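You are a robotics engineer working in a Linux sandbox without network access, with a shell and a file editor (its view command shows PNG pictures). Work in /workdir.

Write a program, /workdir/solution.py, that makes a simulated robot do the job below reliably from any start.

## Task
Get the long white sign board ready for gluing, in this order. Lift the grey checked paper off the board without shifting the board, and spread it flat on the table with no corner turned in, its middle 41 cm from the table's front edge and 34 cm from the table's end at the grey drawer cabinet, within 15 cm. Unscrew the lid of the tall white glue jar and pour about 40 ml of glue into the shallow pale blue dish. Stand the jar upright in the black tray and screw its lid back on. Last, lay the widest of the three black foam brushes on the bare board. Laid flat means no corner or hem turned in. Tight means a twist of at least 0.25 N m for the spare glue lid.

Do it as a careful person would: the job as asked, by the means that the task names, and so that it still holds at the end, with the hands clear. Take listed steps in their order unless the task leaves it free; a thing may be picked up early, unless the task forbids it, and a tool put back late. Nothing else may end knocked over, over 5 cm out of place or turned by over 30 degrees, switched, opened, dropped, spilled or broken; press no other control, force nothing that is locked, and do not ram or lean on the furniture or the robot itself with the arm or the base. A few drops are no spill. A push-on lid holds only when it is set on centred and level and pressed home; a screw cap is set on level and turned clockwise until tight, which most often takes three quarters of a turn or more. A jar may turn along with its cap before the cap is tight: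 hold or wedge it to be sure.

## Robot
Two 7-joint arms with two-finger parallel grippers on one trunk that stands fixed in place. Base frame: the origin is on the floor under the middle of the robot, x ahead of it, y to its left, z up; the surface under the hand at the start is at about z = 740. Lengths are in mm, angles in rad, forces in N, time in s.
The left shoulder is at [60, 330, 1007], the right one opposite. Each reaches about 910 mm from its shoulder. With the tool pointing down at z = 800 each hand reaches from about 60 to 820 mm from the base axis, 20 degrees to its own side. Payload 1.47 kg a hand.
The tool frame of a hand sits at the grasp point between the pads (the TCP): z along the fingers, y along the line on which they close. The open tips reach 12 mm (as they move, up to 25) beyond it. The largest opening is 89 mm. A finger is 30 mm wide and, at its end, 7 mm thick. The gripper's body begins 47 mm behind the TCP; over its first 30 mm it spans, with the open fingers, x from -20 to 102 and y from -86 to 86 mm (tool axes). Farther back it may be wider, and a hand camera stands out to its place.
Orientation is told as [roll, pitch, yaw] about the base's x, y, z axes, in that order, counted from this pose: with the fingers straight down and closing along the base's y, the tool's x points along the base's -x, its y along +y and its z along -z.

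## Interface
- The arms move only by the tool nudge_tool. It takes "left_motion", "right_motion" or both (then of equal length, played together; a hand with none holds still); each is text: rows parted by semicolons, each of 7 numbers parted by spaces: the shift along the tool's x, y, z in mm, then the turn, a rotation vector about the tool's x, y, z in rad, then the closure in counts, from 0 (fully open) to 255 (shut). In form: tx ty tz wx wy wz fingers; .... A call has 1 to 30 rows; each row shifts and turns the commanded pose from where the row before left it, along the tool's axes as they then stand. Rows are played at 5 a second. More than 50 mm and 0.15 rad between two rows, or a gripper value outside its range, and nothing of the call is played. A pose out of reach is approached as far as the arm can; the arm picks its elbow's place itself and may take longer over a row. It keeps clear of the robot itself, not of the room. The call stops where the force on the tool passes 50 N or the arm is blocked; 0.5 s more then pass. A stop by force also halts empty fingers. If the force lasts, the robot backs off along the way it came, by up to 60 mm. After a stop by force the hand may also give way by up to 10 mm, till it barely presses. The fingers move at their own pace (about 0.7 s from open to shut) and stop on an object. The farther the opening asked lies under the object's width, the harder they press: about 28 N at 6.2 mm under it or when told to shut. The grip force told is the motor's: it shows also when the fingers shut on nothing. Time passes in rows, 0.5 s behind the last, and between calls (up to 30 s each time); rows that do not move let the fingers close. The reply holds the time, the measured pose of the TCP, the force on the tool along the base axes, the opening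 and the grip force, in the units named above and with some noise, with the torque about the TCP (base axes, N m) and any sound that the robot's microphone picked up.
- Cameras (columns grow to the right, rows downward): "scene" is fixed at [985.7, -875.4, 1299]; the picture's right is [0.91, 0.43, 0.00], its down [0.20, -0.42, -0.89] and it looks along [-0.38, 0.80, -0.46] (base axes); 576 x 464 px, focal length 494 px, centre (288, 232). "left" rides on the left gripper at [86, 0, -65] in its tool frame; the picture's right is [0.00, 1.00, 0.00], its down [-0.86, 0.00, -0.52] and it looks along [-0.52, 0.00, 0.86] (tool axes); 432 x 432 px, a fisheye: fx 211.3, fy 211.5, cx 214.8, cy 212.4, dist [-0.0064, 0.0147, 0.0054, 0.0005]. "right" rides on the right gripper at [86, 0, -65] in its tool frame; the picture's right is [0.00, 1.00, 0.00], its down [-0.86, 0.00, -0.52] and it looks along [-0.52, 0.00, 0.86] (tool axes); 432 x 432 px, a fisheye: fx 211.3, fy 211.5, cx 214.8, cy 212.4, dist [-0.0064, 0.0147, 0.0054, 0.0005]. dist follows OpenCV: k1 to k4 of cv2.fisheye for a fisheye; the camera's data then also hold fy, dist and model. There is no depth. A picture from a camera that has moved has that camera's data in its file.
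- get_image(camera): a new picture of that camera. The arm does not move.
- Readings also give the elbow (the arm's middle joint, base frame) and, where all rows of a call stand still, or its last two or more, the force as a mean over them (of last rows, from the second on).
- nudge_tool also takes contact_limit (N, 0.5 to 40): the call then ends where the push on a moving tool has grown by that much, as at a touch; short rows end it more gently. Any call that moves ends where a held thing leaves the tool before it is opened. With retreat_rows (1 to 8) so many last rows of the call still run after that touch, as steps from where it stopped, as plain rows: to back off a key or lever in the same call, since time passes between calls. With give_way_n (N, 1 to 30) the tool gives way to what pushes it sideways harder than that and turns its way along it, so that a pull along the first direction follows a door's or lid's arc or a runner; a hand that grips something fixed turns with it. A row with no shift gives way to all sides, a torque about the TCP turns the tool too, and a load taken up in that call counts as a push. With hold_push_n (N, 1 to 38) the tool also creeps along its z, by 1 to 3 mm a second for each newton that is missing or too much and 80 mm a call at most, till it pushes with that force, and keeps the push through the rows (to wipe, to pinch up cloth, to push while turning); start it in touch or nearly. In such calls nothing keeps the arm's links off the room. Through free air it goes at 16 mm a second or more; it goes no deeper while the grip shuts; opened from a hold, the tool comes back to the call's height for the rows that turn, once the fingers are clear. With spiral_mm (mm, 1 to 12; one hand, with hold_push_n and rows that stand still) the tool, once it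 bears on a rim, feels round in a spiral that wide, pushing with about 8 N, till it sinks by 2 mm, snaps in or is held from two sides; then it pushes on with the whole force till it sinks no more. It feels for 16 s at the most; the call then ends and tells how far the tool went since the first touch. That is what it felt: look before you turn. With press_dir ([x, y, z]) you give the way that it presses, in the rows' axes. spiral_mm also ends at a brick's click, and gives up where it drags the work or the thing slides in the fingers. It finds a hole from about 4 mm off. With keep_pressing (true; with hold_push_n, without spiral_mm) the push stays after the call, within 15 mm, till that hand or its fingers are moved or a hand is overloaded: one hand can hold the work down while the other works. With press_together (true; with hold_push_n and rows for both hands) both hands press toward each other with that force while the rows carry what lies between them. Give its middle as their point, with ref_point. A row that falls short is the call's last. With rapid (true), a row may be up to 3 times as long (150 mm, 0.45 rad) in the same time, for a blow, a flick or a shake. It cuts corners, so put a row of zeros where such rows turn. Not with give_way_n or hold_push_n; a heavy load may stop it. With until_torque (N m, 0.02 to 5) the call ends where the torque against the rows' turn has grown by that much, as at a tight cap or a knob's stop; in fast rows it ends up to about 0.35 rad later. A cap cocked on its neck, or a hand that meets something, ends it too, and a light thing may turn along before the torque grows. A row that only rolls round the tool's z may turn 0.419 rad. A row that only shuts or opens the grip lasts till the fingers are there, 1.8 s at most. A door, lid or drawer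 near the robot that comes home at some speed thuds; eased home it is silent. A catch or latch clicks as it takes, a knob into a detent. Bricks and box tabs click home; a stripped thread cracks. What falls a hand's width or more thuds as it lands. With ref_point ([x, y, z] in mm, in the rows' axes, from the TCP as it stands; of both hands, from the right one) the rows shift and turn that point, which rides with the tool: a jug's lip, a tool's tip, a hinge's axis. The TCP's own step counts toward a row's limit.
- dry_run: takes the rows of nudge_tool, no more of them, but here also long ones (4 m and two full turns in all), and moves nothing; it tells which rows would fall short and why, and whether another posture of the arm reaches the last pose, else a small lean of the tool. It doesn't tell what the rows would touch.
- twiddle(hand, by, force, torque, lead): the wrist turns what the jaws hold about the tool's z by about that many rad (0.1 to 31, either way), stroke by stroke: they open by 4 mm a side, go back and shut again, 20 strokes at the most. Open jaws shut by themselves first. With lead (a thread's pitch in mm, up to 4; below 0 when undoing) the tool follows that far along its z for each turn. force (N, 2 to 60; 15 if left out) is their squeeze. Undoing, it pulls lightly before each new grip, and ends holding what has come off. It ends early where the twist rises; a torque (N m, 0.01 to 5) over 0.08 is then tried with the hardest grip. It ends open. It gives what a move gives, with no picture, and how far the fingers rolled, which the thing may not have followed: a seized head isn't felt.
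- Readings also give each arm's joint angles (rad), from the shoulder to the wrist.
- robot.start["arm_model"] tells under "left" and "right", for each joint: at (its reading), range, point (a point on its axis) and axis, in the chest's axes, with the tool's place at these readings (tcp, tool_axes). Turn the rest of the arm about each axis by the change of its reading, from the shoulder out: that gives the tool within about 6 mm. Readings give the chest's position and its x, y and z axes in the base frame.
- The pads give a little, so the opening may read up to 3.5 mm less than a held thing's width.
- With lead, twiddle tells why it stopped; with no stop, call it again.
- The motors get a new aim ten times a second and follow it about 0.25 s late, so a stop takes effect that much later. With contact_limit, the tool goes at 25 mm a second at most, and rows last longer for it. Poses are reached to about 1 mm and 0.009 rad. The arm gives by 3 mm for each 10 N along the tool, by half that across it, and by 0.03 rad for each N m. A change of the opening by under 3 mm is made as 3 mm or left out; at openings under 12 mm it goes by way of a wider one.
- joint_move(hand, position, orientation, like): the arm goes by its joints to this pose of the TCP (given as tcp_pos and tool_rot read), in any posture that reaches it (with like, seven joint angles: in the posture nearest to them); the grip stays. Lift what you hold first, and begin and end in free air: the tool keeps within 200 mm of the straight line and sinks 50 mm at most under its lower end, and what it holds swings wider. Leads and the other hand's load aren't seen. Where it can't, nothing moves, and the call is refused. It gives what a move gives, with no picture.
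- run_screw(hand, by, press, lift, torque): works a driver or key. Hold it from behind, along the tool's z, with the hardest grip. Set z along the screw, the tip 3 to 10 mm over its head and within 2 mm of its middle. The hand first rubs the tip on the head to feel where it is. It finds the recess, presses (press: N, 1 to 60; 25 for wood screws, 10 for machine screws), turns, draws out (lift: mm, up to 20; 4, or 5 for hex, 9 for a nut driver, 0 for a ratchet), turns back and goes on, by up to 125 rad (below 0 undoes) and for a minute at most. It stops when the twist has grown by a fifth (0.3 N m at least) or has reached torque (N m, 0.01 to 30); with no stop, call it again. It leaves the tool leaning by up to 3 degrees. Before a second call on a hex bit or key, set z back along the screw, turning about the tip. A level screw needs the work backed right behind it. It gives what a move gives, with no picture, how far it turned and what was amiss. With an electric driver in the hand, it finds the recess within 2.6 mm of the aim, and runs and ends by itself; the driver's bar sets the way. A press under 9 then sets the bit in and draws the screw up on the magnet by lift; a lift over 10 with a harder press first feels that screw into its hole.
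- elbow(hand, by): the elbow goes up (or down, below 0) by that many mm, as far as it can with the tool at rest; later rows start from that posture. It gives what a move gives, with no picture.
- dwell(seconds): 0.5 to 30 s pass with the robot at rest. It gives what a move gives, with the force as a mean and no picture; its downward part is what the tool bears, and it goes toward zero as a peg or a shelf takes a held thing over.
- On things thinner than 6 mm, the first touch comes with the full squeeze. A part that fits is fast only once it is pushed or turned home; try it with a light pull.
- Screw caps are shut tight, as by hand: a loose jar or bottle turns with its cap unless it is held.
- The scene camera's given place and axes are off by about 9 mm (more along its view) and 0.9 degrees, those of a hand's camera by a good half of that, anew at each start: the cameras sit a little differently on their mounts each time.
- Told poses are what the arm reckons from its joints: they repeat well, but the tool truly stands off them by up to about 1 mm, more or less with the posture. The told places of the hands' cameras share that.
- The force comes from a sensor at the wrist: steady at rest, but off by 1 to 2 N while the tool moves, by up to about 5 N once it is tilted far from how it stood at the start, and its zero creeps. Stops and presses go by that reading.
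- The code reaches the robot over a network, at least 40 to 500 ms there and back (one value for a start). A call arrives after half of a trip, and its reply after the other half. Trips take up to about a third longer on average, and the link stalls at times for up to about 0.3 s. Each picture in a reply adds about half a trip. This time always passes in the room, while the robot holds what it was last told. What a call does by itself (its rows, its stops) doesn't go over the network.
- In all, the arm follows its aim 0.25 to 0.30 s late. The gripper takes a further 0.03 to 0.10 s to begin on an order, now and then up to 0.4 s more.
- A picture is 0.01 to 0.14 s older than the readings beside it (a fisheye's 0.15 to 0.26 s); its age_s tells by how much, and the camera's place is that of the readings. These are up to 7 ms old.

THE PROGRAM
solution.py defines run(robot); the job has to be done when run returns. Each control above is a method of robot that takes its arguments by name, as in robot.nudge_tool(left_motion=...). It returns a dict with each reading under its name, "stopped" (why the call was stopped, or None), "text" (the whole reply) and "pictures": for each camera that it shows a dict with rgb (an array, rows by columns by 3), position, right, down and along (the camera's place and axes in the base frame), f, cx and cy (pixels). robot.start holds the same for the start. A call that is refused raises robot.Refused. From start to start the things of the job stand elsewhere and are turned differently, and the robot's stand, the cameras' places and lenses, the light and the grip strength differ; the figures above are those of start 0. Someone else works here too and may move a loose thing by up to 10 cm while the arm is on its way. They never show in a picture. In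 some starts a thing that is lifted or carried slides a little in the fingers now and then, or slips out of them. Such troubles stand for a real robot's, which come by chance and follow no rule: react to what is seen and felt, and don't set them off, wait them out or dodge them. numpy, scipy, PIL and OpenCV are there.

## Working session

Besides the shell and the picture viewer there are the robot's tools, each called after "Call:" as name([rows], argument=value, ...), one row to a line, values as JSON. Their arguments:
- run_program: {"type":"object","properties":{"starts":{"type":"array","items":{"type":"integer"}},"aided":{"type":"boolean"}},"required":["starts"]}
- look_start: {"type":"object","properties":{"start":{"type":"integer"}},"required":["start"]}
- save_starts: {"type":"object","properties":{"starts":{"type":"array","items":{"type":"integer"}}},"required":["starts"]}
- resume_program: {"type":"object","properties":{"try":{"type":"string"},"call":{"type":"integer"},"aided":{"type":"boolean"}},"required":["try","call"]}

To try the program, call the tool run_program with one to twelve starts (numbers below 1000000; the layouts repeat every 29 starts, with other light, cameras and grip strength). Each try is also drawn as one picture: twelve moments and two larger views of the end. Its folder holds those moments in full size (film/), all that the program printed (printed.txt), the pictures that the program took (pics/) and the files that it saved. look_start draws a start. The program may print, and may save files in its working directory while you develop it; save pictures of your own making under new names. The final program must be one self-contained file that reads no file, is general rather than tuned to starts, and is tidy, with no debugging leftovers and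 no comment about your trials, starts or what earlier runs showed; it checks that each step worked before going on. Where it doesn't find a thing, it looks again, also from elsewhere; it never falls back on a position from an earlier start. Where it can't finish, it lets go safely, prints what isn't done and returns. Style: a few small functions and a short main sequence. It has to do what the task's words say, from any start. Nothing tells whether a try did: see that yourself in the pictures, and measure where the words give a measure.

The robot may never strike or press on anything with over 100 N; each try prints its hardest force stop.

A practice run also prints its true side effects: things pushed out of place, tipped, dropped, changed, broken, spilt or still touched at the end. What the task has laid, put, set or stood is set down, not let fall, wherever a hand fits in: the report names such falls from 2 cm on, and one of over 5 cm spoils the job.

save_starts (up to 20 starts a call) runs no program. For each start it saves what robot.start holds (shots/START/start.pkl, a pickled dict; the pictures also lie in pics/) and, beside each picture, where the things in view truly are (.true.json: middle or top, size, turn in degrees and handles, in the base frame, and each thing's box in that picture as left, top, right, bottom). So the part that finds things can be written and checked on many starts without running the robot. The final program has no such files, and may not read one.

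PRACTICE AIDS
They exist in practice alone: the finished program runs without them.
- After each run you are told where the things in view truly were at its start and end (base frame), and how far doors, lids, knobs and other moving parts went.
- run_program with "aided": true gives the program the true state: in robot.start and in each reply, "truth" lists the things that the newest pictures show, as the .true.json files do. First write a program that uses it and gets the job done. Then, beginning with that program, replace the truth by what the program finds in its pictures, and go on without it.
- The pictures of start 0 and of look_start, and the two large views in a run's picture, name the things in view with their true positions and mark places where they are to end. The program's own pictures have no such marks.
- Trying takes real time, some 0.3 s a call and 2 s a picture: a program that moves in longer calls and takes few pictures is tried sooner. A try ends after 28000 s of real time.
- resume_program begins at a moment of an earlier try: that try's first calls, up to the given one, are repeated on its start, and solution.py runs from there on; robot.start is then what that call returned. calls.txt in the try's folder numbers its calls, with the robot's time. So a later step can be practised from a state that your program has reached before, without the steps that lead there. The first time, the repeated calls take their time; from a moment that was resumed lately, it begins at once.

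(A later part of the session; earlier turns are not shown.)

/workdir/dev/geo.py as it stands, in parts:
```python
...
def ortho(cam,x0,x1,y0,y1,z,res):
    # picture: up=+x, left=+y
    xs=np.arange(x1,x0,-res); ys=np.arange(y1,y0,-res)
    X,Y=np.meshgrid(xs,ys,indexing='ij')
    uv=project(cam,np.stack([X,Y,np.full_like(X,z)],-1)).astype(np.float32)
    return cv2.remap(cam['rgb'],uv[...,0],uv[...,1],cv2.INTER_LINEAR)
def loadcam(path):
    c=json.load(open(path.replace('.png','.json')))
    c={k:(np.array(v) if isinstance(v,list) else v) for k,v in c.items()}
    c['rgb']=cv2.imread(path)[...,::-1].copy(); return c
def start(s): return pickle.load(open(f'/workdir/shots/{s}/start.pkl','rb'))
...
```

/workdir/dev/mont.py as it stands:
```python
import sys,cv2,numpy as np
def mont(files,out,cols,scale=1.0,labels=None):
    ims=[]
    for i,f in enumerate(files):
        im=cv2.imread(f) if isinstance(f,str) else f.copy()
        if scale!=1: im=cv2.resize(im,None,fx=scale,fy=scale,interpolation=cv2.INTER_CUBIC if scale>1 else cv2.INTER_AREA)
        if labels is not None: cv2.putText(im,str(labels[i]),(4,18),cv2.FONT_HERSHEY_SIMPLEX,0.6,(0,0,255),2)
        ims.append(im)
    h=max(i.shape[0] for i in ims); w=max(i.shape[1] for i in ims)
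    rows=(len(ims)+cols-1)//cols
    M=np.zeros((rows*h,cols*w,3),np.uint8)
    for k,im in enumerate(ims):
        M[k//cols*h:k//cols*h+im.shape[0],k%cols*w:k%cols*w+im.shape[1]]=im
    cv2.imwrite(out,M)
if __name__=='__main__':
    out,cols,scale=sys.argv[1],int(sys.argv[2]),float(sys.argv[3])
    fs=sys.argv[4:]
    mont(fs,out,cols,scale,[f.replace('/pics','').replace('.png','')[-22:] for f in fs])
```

View /workdir/v/a.png

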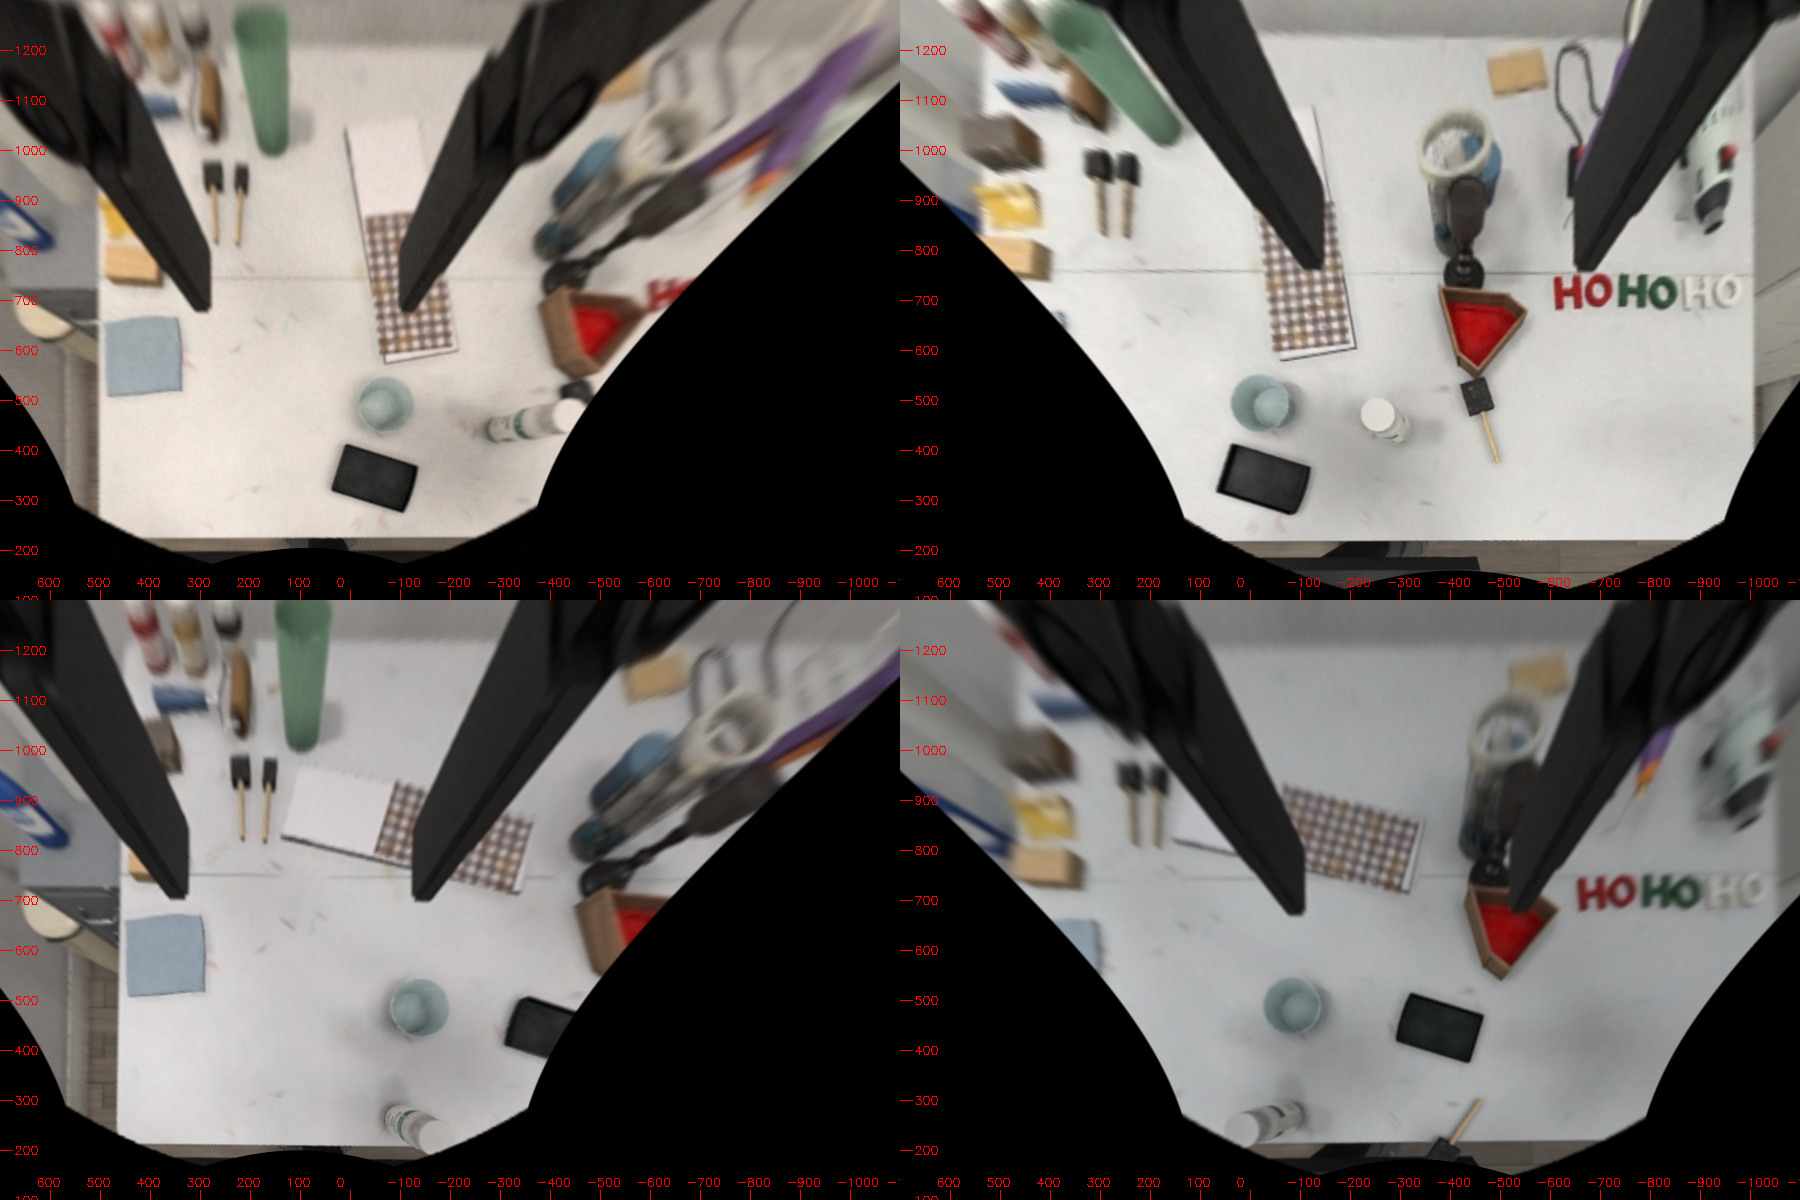

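```bash
cd /workdir/dev; cat > lib0.py <<'E'
import numpy as np, cv2, time
from scipy.spatial.transform import Rotation as Rot
DOWN=np.diag([-1.,1.,-1.])
def R_of(rpy): return Rot.from_euler('xyz',rpy).as_matrix()@DOWN
def rpy_of(R): return Rot.from_matrix(R@DOWN).as_euler('xyz')
def frame(z,x):
    z=np.array(z,float); z/=np.linalg.norm(z); x=np.array(x,float); x-=z*(x@z); x/=np.linalg.norm(x)
    return np.column_stack([x,np.cross(z,x),z])
def turn(v): return Rot.from_rotvec(v).as_matrix()
def side(az,tilt):
    "camera on top"
    z=[np.cos(az)*np.cos(tilt),np.sin(az)*np.cos(tilt),-np.sin(tilt)]
    return frame(z,[np.cos(az)*np.sin(tilt),np.sin(az)*np.sin(tilt),np.cos(tilt)])
def down(yaw,lean=0.,az=0.):
    return turn(lean*np.array([np.sin(az),-np.cos(az),0]))@turn([0,0,yaw])@DOWN
def counts(w): return float(np.clip(np.interp(w,[0,9.9,18.9,36.8,54.1,72,88.8],[255,230,200,150,100,50,0]),0,255))
class Hand:
    def __init__(s,robot,name):
        s.robot=robot; s.name=name; s.take(robot.start); s.grip=counts(s.width) if robot.start[name+'_gripper_force']<3 else 255
    def take(s,r):
        n=s.name
        if n+'_tcp_pos' in r:
            s.p=np.array(r[n+'_tcp_pos']); s.R=R_of(r[n+'_tool_rot']); s.width=r[n+'_width']; s.F=np.array(r.get(n+'_mean force',r[n+'_ft_force'])); s.M=np.array(r[n+'_moment']); s.q=np.array(r[n+'_joint angles']); s.gf=r[n+'_gripper_force']
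        s.last=r
        return r
    def rows(s,poses,step=40,ang=0.14):
        p,R=s.p,s.R; out=[]
        for P,Q,g in poses:
            P=np.array(P,float); w=Rot.from_matrix(R.T@Q).as_rotvec()
            n=max(1,int(np.ceil(max(np.linalg.norm(P-p)/step,np.linalg.norm(w)/ang))))
            for k in range(n):
                Rk=R@turn(w*k/n); out.append([*(Rk.T@(P-p)/n),*(w/n),g])
            p,R=P,Q
        return out
    def play(s,rows,**kw):
        for i in range(0,len(rows),30):
            txt='; '.join(' '.join('%.4f'%v for v in r[:6])+' %.0f'%r[6] for r in rows[i:i+30])
            r=s.take(s.robot.nudge_tool(**{s.name+'_motion':txt},**kw))
            if r['stopped']: break
        return r
    def go(s,p=None,R=None,grip=None,step=40,ang=0.14,**kw):
        if grip is not None: s.grip=grip
        return s.play(s.rows([(s.p if p is None else p,s.R if R is None else R,s.grip)],step,ang),**kw)
    def jump(s,p,R,like=None):
        kw={} if like is None else {'like':[float(v) for v in like]}
        return s.take(s.robot.joint_move(hand=s.name,position=[float(v) for v in p],orientation=[float(v) for v in rpy_of(R)],**kw))
    def look(s): return s.robot.get_image(camera=s.name)['pictures'][s.name]
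    def say(s,tag=''):
        r=s.last; print(tag,s.name,'t',r.get('time_s'),'p',s.p,'rpy',np.round(rpy_of(s.R),3),'F',s.F,'M',s.M,'w',s.width,'gf',s.gf,'q',np.round(s.q,2),'stop',r['stopped'])
def tr(r):
    t=r['truth']; t=t['things'] if isinstance(t,dict) and 'things' in t else t
    return {x['name']+('_top' if 'top' in x else ''):x for x in t}
E
cat > e1.py <<'E'
def run(robot):
    L,Rr=Hand(robot,'left'),Hand(robot,'right')
    print(type(robot.start['truth']), str(robot.start['truth'])[:300])
    Rr.jump([450,-200,1150],down(0)); Rr.say()
    # left tool horizontal pointing -y, its y vertical
    L.jump([450,150,1000],frame([0,-1,0],[1,0,0])); L.say()
    for p,R in [([560,150,1180],down(0)),([640,190,1230],down(0,-0.3,0))]:
        try: Rr.jump(p,R); Rr.say(); Rr.look()
        except robot.Refused as e: print(e)
    L.go(grip=counts(56)); L.say(); Rr.look()
    L.go(R=frame([0,-1,0],[0,0,1])); L.say(); Rr.look()
    L.go(grip=0); L.say(); Rr.look()
    L.go(grip=255); L.say(); Rr.look()
    Rr.jump([450,-250,1100],down(0))
    for tilt in (0.5,0.35,0.26,0.17,0.09):
        L.jump([450,100,900],side(-1.2,tilt)); L.say('pre')
        L.go([450,100,830]); 
        L.go([450,100,745],contact_limit=4); L.say('tilt %.2f'%tilt)
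        L.go([450,100,900])
E
cat lib0.py e1.py > ../solution.py
```

```text
(no output)
```

Call:
run_program(starts=[20], aided=true)

```text
start 20: the program ran to its end; ended at 50 s after 33 calls; force stops 0; side effects: none; picture: runs/005_start20/film.png
truly, at the start (base frame, mm): long gingham paper middle [822.0, -191.0, 745.0], its own corners [[710.0, -304.0, 745.0], [854.0, -346.0, 745.0], [933.0, -78.0, 745.0], [789.0, -35.0, 745.0]], 100% lying open; left of the table top [635.0, 120.0, 740.0], turned -90.0 degrees; spare glue jar middle [276.0, -87.0, 788.0], turned 174.0 degrees; glue dish middle [480.0, -110.0, 757.0], turned -90.0 degrees; black drip tray top [443.0, -380.0, 743.0], turned 162.0 degrees; wide foam brush middle [261.0, -430.0, 745.0], turned 144.0 degrees; long sign board middle [842.0, -106.0, 742.0], turned -13.0 degrees; black drip tray middle [443.0, -379.0, 748.0], turned 162.0 degrees; spare glue lid middle [276.0, -87.0, 832.0], turned 174.0 degrees; wide foam brush head middle [197.0, -385.0, 746.0]; house-shaped wooden box middle [643.0, -489.0, 758.0], turned -130.0 degrees; red house plaque middle [639.0, -493.0, 749.0], turned -130.0 degrees; blue rag middle [589.0, 366.0, 743.0], its own corners [[507.0, 436.0, 743.0], [519.0, 289.0, 743.0], [665.0, 297.0, 746.0], [654.0, 444.0, 743.0]], 100% lying open; black candle holder middle [737.0, -480.0, 799.0], turned -90.0 degrees; masking tape roll middle [818.0, -461.0, 849.0], turned -55.0 degrees; round foam dauber head middle [802.0, -472.0, 804.0]
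truly, at the end (base frame, mm): long gingham paper middle [822.0, -191.0, 745.0], its own corners [[710.0, -304.0, 745.0], [854.0, -346.0, 745.0], [933.0, -78.0, 745.0], [789.0, -35.0, 745.0]], 100% lying open; left of the table top [635.0, 120.0, 740.0], turned -90.0 degrees; spare glue jar middle [276.0, -87.0, 788.0], turned 174.0 degrees; glue dish middle [480.0, -110.0, 757.0], turned -90.0 degrees; black drip tray top [443.0, -380.0, 743.0], turned 162.0 degrees; wide foam brush middle [261.0, -431.0, 745.0], turned 144.0 degrees; long sign board middle [842.0, -106.0, 742.0], turned -13.0 degrees; spare glue lid middle [276.0, -87.0, 832.0], turned 174.0 degrees; blue rag middle [589.0, 366.0, 743.0], its own corners [[507.0, 436.0, 743.0], [519.0, 289.0, 743.0], [665.0, 297.0, 746.0], [654.0, 444.0, 743.0]], 100% lying open; black drip tray middle [443.0, -379.0, 748.0], turned 162.0 degrees; pine shelf block middle [762.0, 375.0, 749.0], turned -94.0 degrees; narrow foam brush middle [863.0, 172.0, 746.0], turned -4.0 degrees
900.4] rpy [0.    1.075 1.939] F [0.1 1.  1.2] M [ 0.12  0.01 -0.07] w 0.0 gf 17.0 q [ 0.03 -0.1   0.22  2.62  1.77  0.84 -2.44] stop None
tilt 0.50 left t 20.5 p [448.9 100.6 764.4] rpy [0.    1.075 1.939] F [0.3 1.4 1.9] M [ 0.13  0.02 -0.11] w 0.0 gf 17.2 q [ 0.03  0.38  0.18  2.52  2.01  0.9  -2.92] stop stopped in row 3 (left hand): the force on the tool changed by as much as was asked; the commanded pose now lies on the row's line, as far along as the tool got
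pre left t 23.1 p [450.1 100.3 899.8] rpy [0.005 1.22  1.946] F [0.3 1.1 1.4] M [ 0.18  0.02 -0.13] w 0.0 gf 17.9 q [ 0.   -0.04  0.17  2.65  1.87  1.   -2.6 ] stop None
tilt 0.35 left t 27.9 p [450.2  99.5 763.3] rpy [0.005 1.218 1.946] F [0.2 1.1 1.1] M [ 0.14  0.   -0.1 ] w 0.0 gf 17.0 q [ 0.1   0.47  0.04  2.52  2.02  1.13 -3.  ] stop stopped in row 3 (left hand): the force on the tool changed by as much as was asked; the commanded pose now lies on the row's line, as far along as the tool got
pre left t 30.4 p [450.1  99.7 899.9] rpy [0.007 1.307 1.948] F [-0.1  1.1  1.2] M [ 0.2   0.   -0.06] w 0.0 gf 16.9 q [ 0.1   0.01  0.04  2.66  1.9   1.11 -2.68] stop None
tilt 0.26 left t 35.0 p [450.1  99.7 771.1] rpy [0.009 1.304 1.949] F [0.5 1.1 1.3] M [ 0.19  0.03 -0.14] w 0.0 gf 16.9 q [ 0.11  0.5  -0.01  2.52  2.01  1.25 -3.02] stop stopped in row 3 (left hand): the force on the tool changed by as much as was asked; the commanded pose now lies on the row's line, as far along as the tool got
pre left t 37.5 p [449.7  99.7 900.2] rpy [-0.011  1.4    1.932] F [-0.2  1.3  1. ] M [ 0.19 -0.02 -0.05] w 0.0 gf 17.7 q [ 0.1   0.07 -0.01  2.66  1.93  1.24 -2.76] stop None
tilt 0.17 left t 41.6 p [449.8  99.7 779.9] rpy [-0.005  1.398  1.937] F [0.  1.4 1.1] M [ 0.19 -0.02 -0.09] w 0.0 gf 17.4 q [ 0.13  0.54 -0.06  2.52  2.    1.39 -3.05] stop stopped in row 3 (left hand): the force on the tool changed by as much as was asked; the commanded pose now lies on the row's line, as far along as the tool got
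pre left t 44.2 p [449.9 100.  899.8] rpy [-0.     1.477  1.941] F [-0.1  1.2  1.2] M [ 0.22 -0.01 -0.06] w 0.0 gf 17.6 q [ 0.13  0.14 -0.07  2.66  1.95  1.35 -2.81] stop None
tilt 0.09 left t 48.1 p [449.8  99.4 786.6] rpy [0.007 1.475 1.948] F [-0.3  1.2  1.4] M [ 0.24  0.01 -0.04] w 0.0 gf 17.3 q [ 0.25  0.59 -0.2   2.52  2.02  1.55 -3.05] stop stopped in row 2 (left hand): the force on the tool changed by as much as was asked; the commanded pose now lies on the row's line, as far along as the tool got
```

```bash
cd /workdir; head -12 runs/005_start20/printed.txt | cut -c1-300; ls runs/005_start20/pics; cd dev; cat > o.py <<'E'
from geo import *; from mont import mont
import glob
from lib0 import frame
fs=sorted(glob.glob('/workdir/runs/005_start20/pics/0*_right.png'))[1:]
ims=[]
for f in fs:
    c=loadcam(f)
    res=0.7
    im=ortho(c,290,650,90,500,1000,res)[...,::-1].copy()
    for x in range(-140,200,20): cv2.line(im,(0,int((200-x)/res)),(600,int((200-x)/res)),(0,0,255) if x==0 else (255,200,100),1); cv2.putText(im,str(x),(0,int((200-x)/res)),0,0.35,(0,0,255))
    for y in range(-40,340,20): cv2.line(im,(int((350-y)/res),0),(int((350-y)/res),600),(0,0,255) if y==0 else (255,200,100),1); cv2.putText(im,str(y),(int((350-y)/res)-8,12),0,0.35,(0,0,255))
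    ims.append(im)
mont(ims,'/workdir/v/a.png',3)
E
python3 o.py
```

```text
<class 'list'> [{'name': 'long gingham paper', 'centre': [822.0, -191.0, 745.0], 'corners': [[933.0, -78.0, 745.0], [789.0, -35.0, 745.0], [710.0, -304.0, 745.0], [854.0, -346.0, 745.0]], 'top_z': 745.0, 'own_corners': [[710.0, -304.0, 745.0], [854.0, -346.0, 745.0], [933.0, -78.0, 745.0], [789.0, -
 right t 1.4 p [ 449.7 -199.  1150.5] rpy [ 0.     0.    -0.002] F [0.  0.5 0.3] M [-0.07 -0.01  0.  ] w 88.8 gf 0.1 q [ 1.27 -0.29 -0.78  1.71 -0.2   1.64 -2.63] stop None
 left t 4.2 p [ 449.7  150.4 1000. ] rpy [1.569e+00 2.000e-03 3.140e+00] F [0.  1.7 1.3] M [ 0.3  -0.09  0.  ] w 88.8 gf 0.0 q [-0.19  0.12  0.    2.39  1.41  1.68 -0.95] stop None
it found no way there; nothing moved
it found no way there; nothing moved
 left t 5.8 p [449.7 150.1 999.9] rpy [1.569e+00 3.000e-03 3.140e+00] F [-0.12  1.62  1.44] M [ 0.28 -0.09  0.01] w 56.0 gf 0.0 q [-0.19  0.12  0.    2.39  1.41  1.68 -0.95] stop None
 left t 9.1 p [ 449.8  150.4 1000.4] rpy [-1.861  1.571 -0.292] F [-0.3  1.5  1.3] M [ 0.28 -0.09  0.05] w 56.0 gf 0.0 q [-0.2   0.12  0.01  2.39  1.41  1.68 -2.51] stop None
 left t 10.7 p [ 449.8  150.4 1000.4] rpy [1.436 1.567 3.006] F [-0.11  1.61  1.49] M [ 0.31 -0.09  0.02] w 88.8 gf 0.0 q [-0.2   0.12  0.01  2.39  1.41  1.68 -2.51] stop None
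 left t 12.4 p [ 449.8  150.3 1000.4] rpy [1.428 1.567 2.997] F [-0.11  1.56  1.44] M [ 0.28 -0.09 -0.01] w 0.0 gf 17.3 q [-0.2   0.12  0.01  2.39  1.41  1.68 -2.51] stop None
pre left t 15.7 p [449.8 100.3 900.4] rpy [0.    1.075 1.939] F [0.1 1.  1.2] M [ 0.12  0.01 -0.07] w 0.0 gf 17.0 q [ 0.03 -0.1   0.22  2.62  1.77  0.84 -2.44] stop None
tilt 0.50 left t 20.5 p [448.9 100.6 764.4] rpy [0.    1.075 1.939] F [0.3 1.4 1.9] M [ 0.13  0.02 -0.11] w 0.0 gf 17.2 q [ 0.03  0.38  0.18  2.52  2.01  0.9  -2.92] stop stopped in row 3 (left hand): the force on the tool changed by as much as was asked; the commanded pose now lies on the row's lin
pre left t 23.1 p [450.1 100.3 899.8] rpy [0.005 1.22  1.946] F [0.3 1.1 1.4] M [ 0.18  0.02 -0.13] w 0.0 gf 17.9 q [ 0.   -0.04  0.17  2.65  1.87  1.   -2.6 ] stop None
000_left.json
000_left.png
000_right.json
000_right.png
000_scene.json
000_scene.png
007_right.json
007_right.png
009_right.json
009_right.png
011_right.json
011_right.png
014_right.json
014_right.png
```

View /workdir/v/a.png

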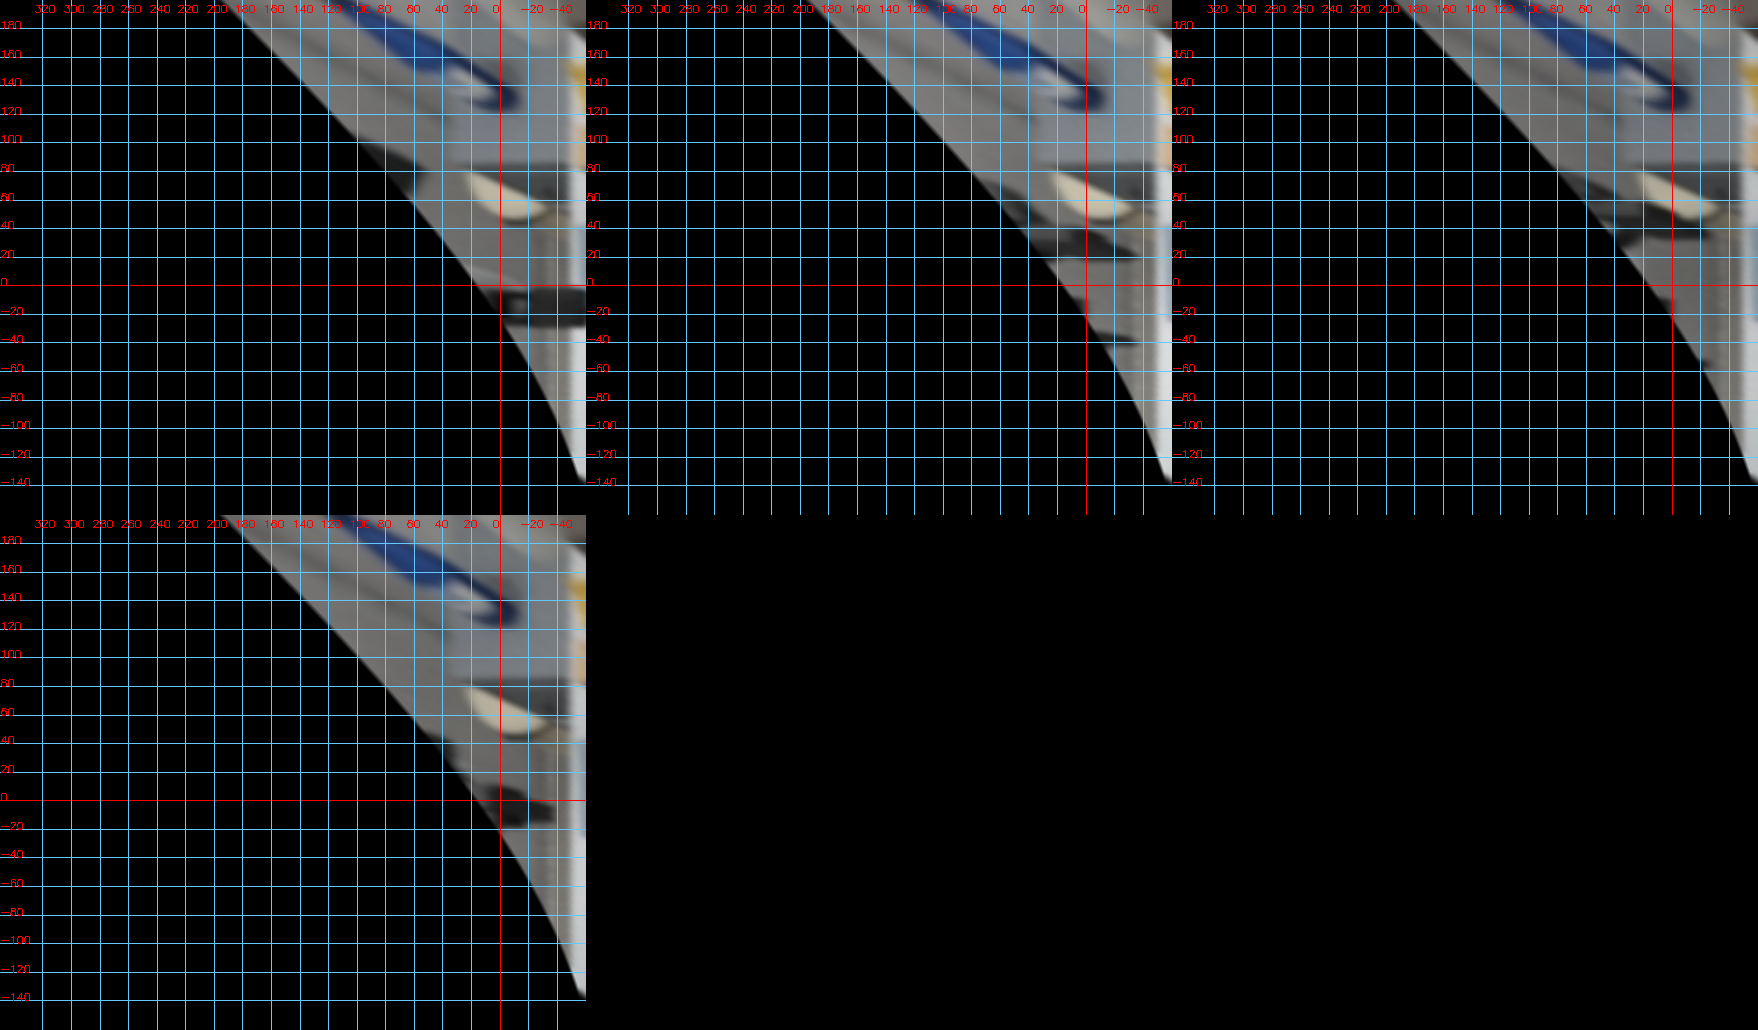

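```bash
cd /workdir/dev; cat >> lib0.py <<'E'
class Arm:
    def __init__(s,start,name):
        m=start['arm_model'][name]; s.name=name
        o=np.array(start['chest position']); 
        s.at=np.array(m['at']); s.lo,s.hi=np.array(m['range']).T
        s.pt=np.array(m['point'])+o; s.ax=np.array(m['axis']); s.ax/=np.linalg.norm(s.ax,axis=1)[:,None]
        s.tcp=np.array(m['tcp'])+o; s.R0=np.array(m['tool_axes']).T
        s.K=np.array([np.cross(np.eye(3),a) for a in s.ax]); s.K2=s.K@s.K
    def fk(s,q):
        "q (n,7) -> p, R, points, axes"
        q=np.atleast_2d(q); d=q-s.at; n=len(q)
        R=np.tile(np.eye(3),(n,1,1)); t=np.zeros((n,3)); pts=[]; axs=[]
        for j in range(7):
            pts.append(R@s.pt[j]+t); axs.append(R@s.ax[j])
            Rj=np.eye(3)+np.sin(d[:,j])[:,None,None]*s.K[j]+(1-np.cos(d[:,j]))[:,None,None]*s.K2[j]
            R=R@Rj; t=pts[-1]-R@s.pt[j]
        return R@s.tcp+t,R@s.R0,np.stack(pts,1),np.stack(axs,1)
    def ik(s,p,R,q,it=60):
        q=np.array(np.atleast_2d(q),float)
        for k in range(it):
            P,Q,pts,axs=s.fk(q)
            e=np.concatenate([(p-P)/300,Rot.from_matrix(R@Q.transpose(0,2,1)).as_rotvec()],1)
            J=np.concatenate([np.cross(axs,P[:,None]-pts)/300,axs],2).transpose(0,2,1)
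            dq=(J.transpose(0,2,1)@np.linalg.solve(J@J.transpose(0,2,1)+2e-3*np.eye(6),e[...,None]))[...,0]
            dq/=np.maximum(1,np.abs(dq).max(1)/0.4)[:,None]
            q=np.clip(q+dq,s.lo,s.hi)
        return q,np.linalg.norm(e,axis=1)<2e-3
    def all(s,p,R,n=60,seed=0):
        q=np.random.default_rng(seed).uniform([-1.5,-.8,-.6,.5,-3,-1.5,-3],[1.5,1.2,.6,2.7,3,2.5,3],(n,7))
        q,ok=s.ik(np.array(p,float),R,q); return q[ok]
E
cat > k.py <<'E'
from geo import *; from lib0 import *
np.set_printoptions(precision=2,suppress=True,linewidth=150)
d=start(0); A=Arm(d,'left')
p,R,pts,ax=A.fk([0.719, -0.293, -0.412, 2.539, -0.6, 0.456, -2.361]); print(p,rpy_of(R[0]),pts)
p,R,pts,ax=A.fk(np.zeros(7)); print(p,R,pts,ax)
B=Arm(d,'right'); p,R,pts,ax=B.fk(np.zeros(7)); print(p,R,pts,ax)
t=time.time(); q=A.all([439,-299,792],side(-1.2,0.1)); print(time.time()-t); print(q[np.argsort(q[:,2])][::3])
E
python3 k.py
cat > e2.py <<'E'
def run(robot):
    L,H=Hand(robot,'left'),Hand(robot,'right')
    T=tr(robot.start); C=np.array(T['long gingham paper']['own_corners'])
    a=(C[0]+C[1])/2; b=(C[2]+C[3])/2; u=(b-a)/np.linalg.norm(b-a); yaw=np.arctan2(u[1],u[0])
    g=a+u*25
    L.go([450,330,1050]); 
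    H.go([g[0],g[1],900],down(yaw),grip=counts(50)); H.say()
    L.jump([640,110,860],side(-1.5,0.5)); L.say()
    H.go([g[0],g[1],785]); H.say()
    H.go([g[0],g[1],755],contact_limit=3); H.say('touch'); H.look()
    H.play([[0,0,0,0,0,0,H.grip]]*3,hold_push_n=5); H.say('press')
    rows=[[0,0,0,0,0,0,c] for c in np.linspace(H.grip,255,12)]+[[0,0,0,0,0,0,255]]*3
    H.grip=255
    H.play(rows,hold_push_n=5); H.say('pinch'); print(H.last['text']); H.look(); L.look()
    for dz in (20,60):
        H.go(H.p+[0,0,dz],step=10); H.say('lift'); H.look(); L.look()
    print(tr(H.last)['long gingham paper'],tr(H.last)['long sign board'])
E
cat lib0.py e2.py > ../solution.py
```

```text
[[500.26 200.3  950.67]] [-0.  -0.5 -0. ] [[[  60.2   330.1  1007.  ]
  [  60.2   330.1  1007.  ]
  [  -3.52  385.84 1287.49]
  [  45.04  371.39 1301.37]
  [ 335.17  254.78 1141.6 ]
  [ 335.17  254.78 1141.6 ]
  [ 428.78  200.84 1082.32]]]
[[ -40.99  330.1  1889.22]] [[[-1.  0. -0.]
  [-0. -1.  0.]
  [-0.  0.  1.]]] [[[  60.2   330.1  1007.  ]
  [  60.2   330.1  1007.  ]
  [  60.16  330.08 1299.99]
  [ 112.69  330.16 1299.97]
  [  35.14  330.16 1642.45]
  [  35.14  330.16 1642.45]
  [ -40.91  330.1  1739.42]]] [[[ 0.  0. -1.]
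  [-0.  1.  0.]
  [-0.  0. -1.]
  [-0.  1. -0.]
  [ 0. -0. -1.]
  [-0.  1. -0.]
  [ 0. -0. -1.]]]
[[ -40.75 -329.89 1889.38]] [[[-1.  0.  0.]
  [-0. -1.  0.]
  [ 0.  0.  1.]]] [[[  60.2  -329.9  1007.  ]
  [  60.2  -329.9  1007.  ]
  [  60.24 -329.91 1300.  ]
  [ 112.67 -329.83 1299.99]
  [  35.18 -329.89 1642.53]
  [  35.18 -329.89 1642.53]
  [ -40.79 -329.9  1739.58]]] [[[ 0.  0.  1.]
  [ 0.  1.  0.]
  [ 0. -0.  1.]
  [-0.  1. -0.]
  [ 0. -0.  1.]
  [-0.  1. -0.]
  [ 0.  0.  1.]]]
0.02979564666748047
[[ 1.65  2.06 -1.55  1.51  0.4  -1.07  1.57]
 [ 1.81  1.31 -0.96  1.75 -3.05  1.05 -2.25]
 [ 1.23  0.92 -0.29  1.74  2.94  1.01 -2.82]
 [ 1.01  0.89 -0.04  1.73  2.87  0.97 -2.97]
 [ 0.89  0.9   0.08  1.72  2.84  0.95 -3.05]
 [ 0.89  0.9   0.08  1.72  2.84  0.95 -3.05]
 [ 0.89  0.9   0.08  1.72  2.84  0.95 -3.05]
 [ 0.65  0.94  0.36  1.71  2.77  0.89  3.05]
 [ 0.67  1.34  0.38  1.52 -0.43 -1.05 -0.21]
 [ 0.57  0.97  0.45  1.7   2.74  0.86  2.99]
 [ 0.49  1.01  0.55  1.69  2.72  0.83  2.91]
 [ 0.34  1.11  0.73  1.67  2.68  0.76  2.77]
 [ 0.29  1.63  0.99  1.61 -0.53 -0.84 -0.87]
 [-0.05  2.06  1.53  1.5   2.79  0.28  1.46]]
```

Call:
run_program(starts=[0], aided=true)

```text
start 0: the program ran to its end; ended at 29 s after 16 calls; force stops 0; side effects: paper long is still touched; picture: runs/006_start0/film.png
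truly, at the start (base frame, mm): long gingham paper middle [736.0, -119.0, 745.0], its own corners [[588.0, -60.0, 745.0], [605.0, -209.0, 745.0], [884.0, -177.0, 745.0], [867.0, -28.0, 745.0]], 100% lying open; left of the table top [635.0, 170.0, 740.0], turned -90.0 degrees; spare glue jar middle [439.0, -299.0, 788.0], turned 153.0 degrees; glue dish middle [480.0, -60.0, 757.0], turned -90.0 degrees; black drip tray top [342.0, -46.0, 743.0], turned -18.0 degrees; wide foam brush middle [422.0, -481.0, 746.0], turned 18.0 degrees; long sign board middle [822.0, -104.0, 742.0], turned -80.0 degrees; spare glue lid middle [439.0, -299.0, 832.0], turned 153.0 degrees; black drip tray middle [342.0, -48.0, 748.0], turned -18.0 degrees; wide foam brush head middle [497.0, -457.0, 747.0]; house-shaped wooden box middle [643.0, -439.0, 758.0], turned -130.0 degrees; red house plaque middle [639.0, -443.0, 749.0], turned -130.0 degrees; black candle holder middle [737.0, -430.0, 799.0], turned -90.0 degrees; masking tape roll middle [818.0, -412.0, 849.0], turned -55.0 degrees; blue rag middle [589.0, 416.0, 743.0], its own corners [[507.0, 486.0, 743.0], [519.0, 339.0, 743.0], [665.0, 347.0, 746.0], [654.0, 494.0, 743.0]], 100% lying open
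truly, at the end (base frame, mm): long gingham paper middle [731.0, -115.0, 816.0], its own corners [[591.0, -84.0, 797.0], [603.0, -176.0, 785.0], [875.0, -167.0, 793.0], [853.0, -21.0, 805.0]], 82% lying open; left of the table top [635.0, 170.0, 740.0], turned -90.0 degrees; spare glue jar middle [439.0, -299.0, 788.0], turned 153.0 degrees; glue dish middle [480.0, -60.0, 757.0], turned -90.0 degrees; black drip tray top [342.0, -46.0, 743.0], turned -18.0 degrees; wide foam brush middle [422.0, -481.0, 746.0], turned 18.0 degrees; long sign board middle [822.0, -104.0, 742.0], turned -80.0 degrees; spare glue lid middle [439.0, -299.0, 832.0], turned 153.0 degrees; narrow foam brush middle [863.0, 221.0, 746.0], turned -4.0 degrees; medium foam brush middle [868.0, 270.0, 746.0], turned 2.0 degrees; black drip tray middle [342.0, -48.0, 748.0], turned -18.0 degrees; black candle holder middle [737.0, -430.0, 799.0], turned -90.0 degrees; short foam dauber head middle [817.0, -392.0, 793.0]; blue rag middle [589.0, 416.0, 743.0], its own corners [[507.0, 486.0, 743.0], [519.0, 339.0, 743.0], [665.0, 347.0, 746.0], [654.0, 494.0, 743.0]], 100% lying open; narrow foam brush head middle [938.0, 216.0, 747.0]; short foam dauber middle [817.0, -392.0, 758.0], turned -90.0 degrees
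 [-0.002  0.     0.115] F [-0.2  0.   0.7] M [-0.01 -0.03  0.  ] w 49.9 gf 0.0 q [-2.06 -0.94  2.17  1.63  0.86  1.06  2.87] stop None
touch right t 10.9 p [ 621.4 -131.4  768.7] rpy [-0.001  0.002  0.117] F [-0.1  0.1  0.7] M [-0.02 -0.03  0.  ] w 49.9 gf 0.1 q [-2.07 -0.97  2.19  1.63  0.89  1.04  2.86] stop stopped in row 1 (right hand): the force on the tool changed by as much as was asked; the commanded pose now lies on the row's line, as far along as the tool got
press right t 12.9 p [ 622.2 -131.3  768.5] rpy [-0.001  0.     0.117] F [-0.93  0.07  4.24] M [-0.04  0.06  0.  ] w 49.9 gf 0.0 q [-2.07 -0.97  2.19  1.63  0.9   1.04  2.86] stop None
pinch right t 21.8 p [ 622.7 -131.3  770.3] rpy [-0.    -0.005  0.117] F [-0.07  0.05  5.12] M [-0.02  0.02  0.  ] w 1.6 gf 10.2 q [-2.07 -0.97  2.18  1.63  0.9   1.04  2.85] stop None
time_s: 21.8
left_tcp_pos: [639.8, 110.4, 860.1]
left_tool_rot: [0.002, 1.074, 1.641]
left_ft_force: [0.8, 0.4, 0.2]
left_mean force: [0.71, 0.51, 0.25]
left_moment: [-0.02, 0.05, -0.12]
left_width: 88.8
left_gripper_force: 0.1
left_joint angles: [-0.475, 0.749, 0.677, 1.773, 0.902, 0.841, -2.129]
left_elbow: [279.1, 405.0, 1194.0]
right_tcp_pos: [622.7, -131.3, 770.3]
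right_tool_rot: [0.0, -0.005, 0.117]
right_ft_force: [0.2, -0.3, 4.7]
right_mean force: [-0.07, 0.05, 5.12]
right_moment: [-0.02, 0.02, 0.0]
right_width: 1.6
right_gripper_force: 10.2
right_joint angles: [-2.068, -0.969, 2.182, 1.63, 0.899, 1.037, 2.854]
right_elbow: [220.9, -123.2, 1148.0]
right joints allow a turn about the tool's z of: [0.175, -6.283]
chest position: [0.1, 0.1, 1007.0]
chest axes: [[1.0, 0.0, 0.0001], [0.0, 1.0, 0.0], [-0.0001, 0.0, 1.0]]
lift right t 24.2 p [ 621.5 -131.8  787.2] rpy [-0.    -0.005  0.117] F [0.  0.1 0.3] M [-0.01  0.   -0.01] w 1.6 gf 9.8 q [-2.05 -0.94  2.15  1.64  0.88  1.06  2.86] stop None
lift right t 27.3 p [ 621.5 -131.6  847.6] rpy [-0.002  0.001  0.115] F [-0.1 -0.1 -0.3] M [ 0.02 -0.01  0.  ] w 1.6 gf 9.2 q [-2.02 -0.87  2.06  1.6   0.82  1.18  2.9 ] stop None
{'name': 'long gingham paper', 'centre': [731.0, -115.0, 817.0], 'corners': [[875.0, -168.0, 793.0], [853.0, -21.0, 805.0], [591.0, -84.0, 798.0], [603.0, -176.0, 785.0]], 'top_z': 848.0, 'own_corners': [[591.0, -84.0, 798.0], [603.0, -176.0, 785.0], [875.0, -168.0, 793.0], [853.0, -21.0, 805.0]], 'lies_open': 0.82} {'name': 'long sign board', 'centre': [822.0, -104.0, 742.0], 'size': [150.0, 480.0, 5.0], 'yaw': -80.0, 'tilt': 0, 'foot_top_z': [740.0, 745.0]}
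```

```bash
cd /workdir; ls runs/006_start0/pics/*.png; python3 dev/mont.py v/a.png 4 1 $(ls runs/006_start0/pics/*.png | grep -v 000_) runs/006_start0/film/11*
```

```text
runs/006_start0/pics/000_left.png
runs/006_start0/pics/000_right.png
runs/006_start0/pics/000_scene.png
runs/006_start0/pics/008_right.png
runs/006_start0/pics/012_right.png
runs/006_start0/pics/013_left.png
runs/006_start0/pics/015_right.png
runs/006_start0/pics/016_left.png
runs/006_start0/pics/019_right.png
runs/006_start0/pics/020_left.png
```

View /workdir/v/a.png

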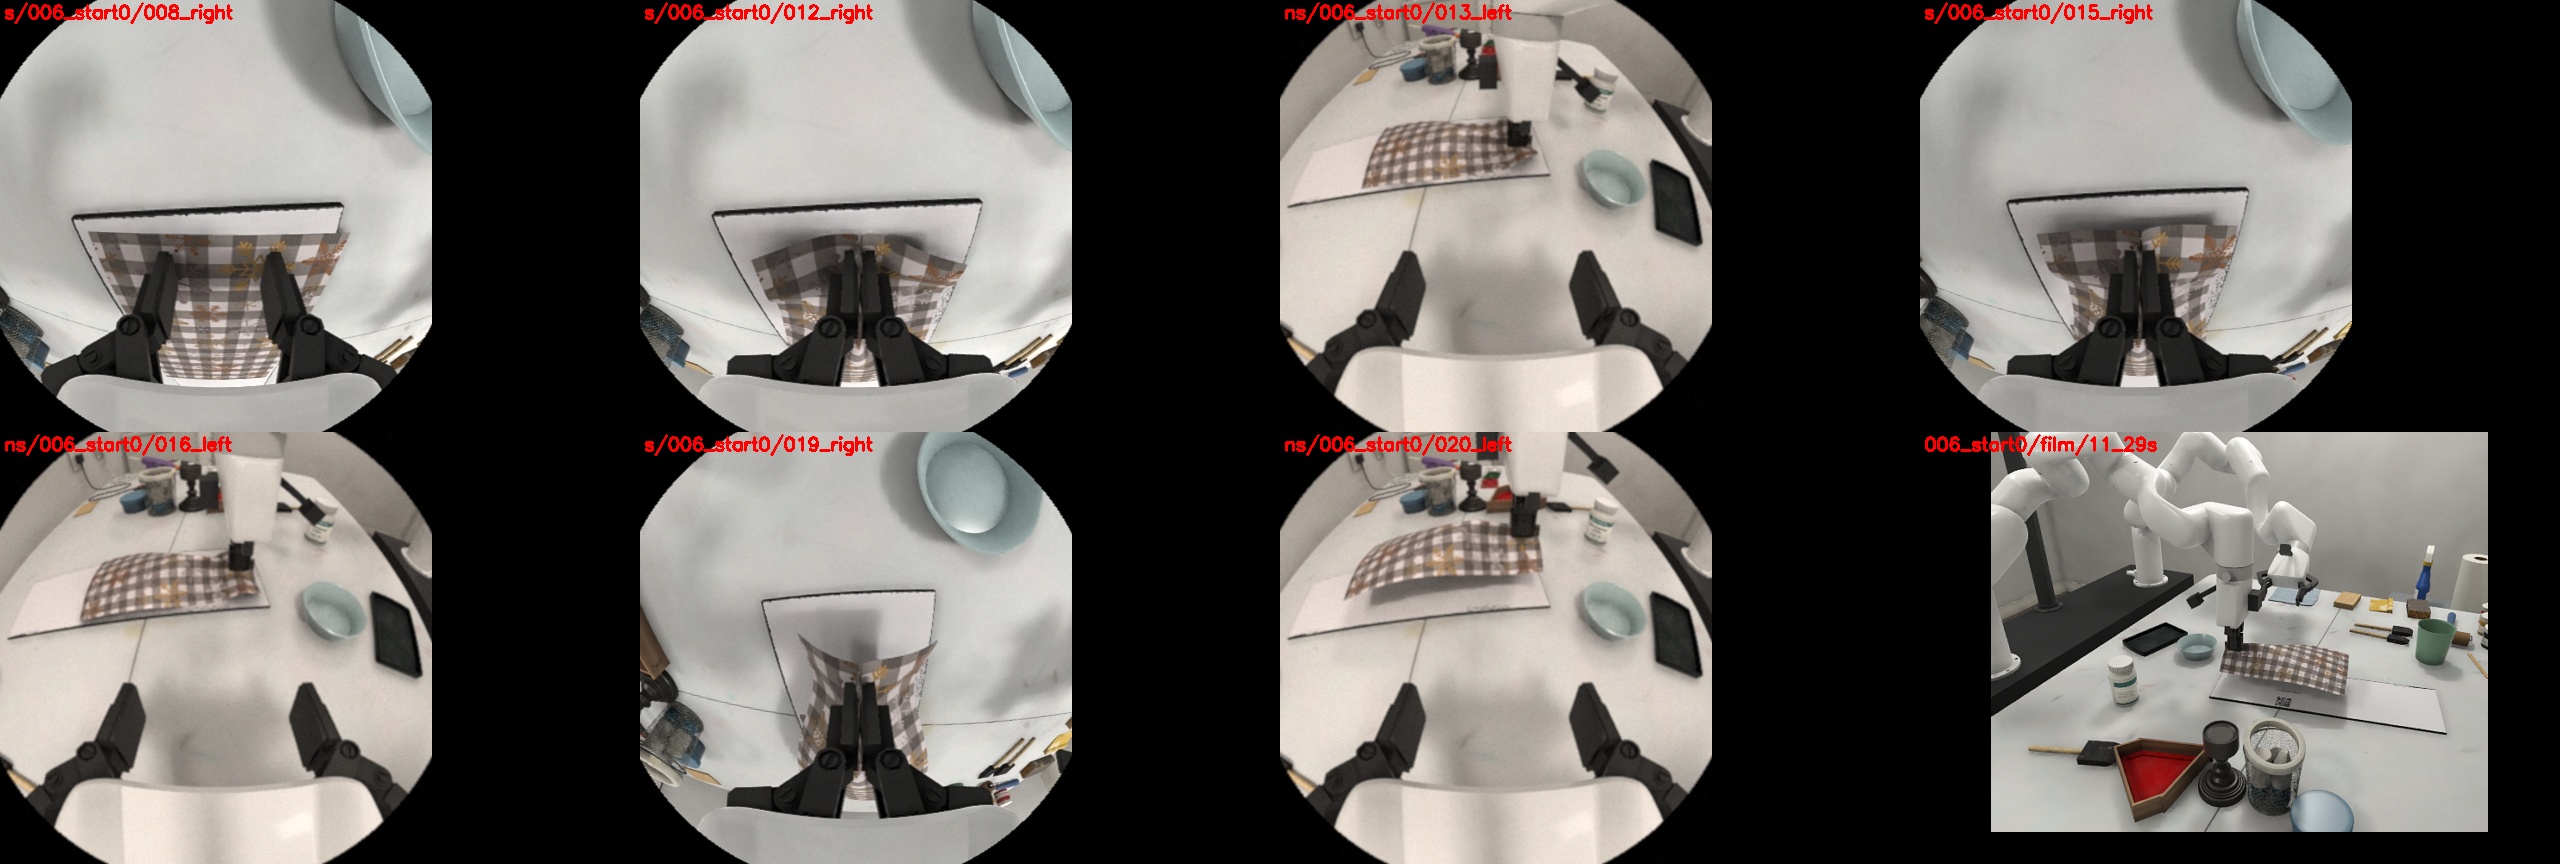

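```bash
cd /workdir/dev; cat > e3.py <<'E'
def run(robot):
    L,H=Hand(robot,'left'),Hand(robot,'right'); H.grip=255
    L.go([450,450,1000]); L.say()
    H.go([510,160,850],down(0.1),step=20); H.say()
    H.go([510,160,780],step=10); H.say()
    H.go([510,160,755],contact_limit=2); H.say('touch'); H.look()
    H.go(H.p+[0,0,3]); H.say()
    rows=[[0,0,0,0,0,0,c] for c in np.linspace(255,counts(70),8)]; H.grip=counts(70)
    H.play(rows); H.say('open'); H.look(); print(tr(H.last)['long gingham paper'])
    H.go(H.p+[0,0,120],step=15); H.say('up'); H.look()
    print(tr(H.last)['long gingham paper'],tr(H.last)['long sign board'])
E
cat lib0.py e3.py > ../solution.py; tail -3 ../runs/006_start0/calls.txt
```

```text
14 27.3 s nudge_tool
15 27.7 s get_image
16 28.2 s get_image
```

Call:
resume_program(try="006_start0", call=17, aided=true)

```text
refused: call: 1 to 16 in that try
```

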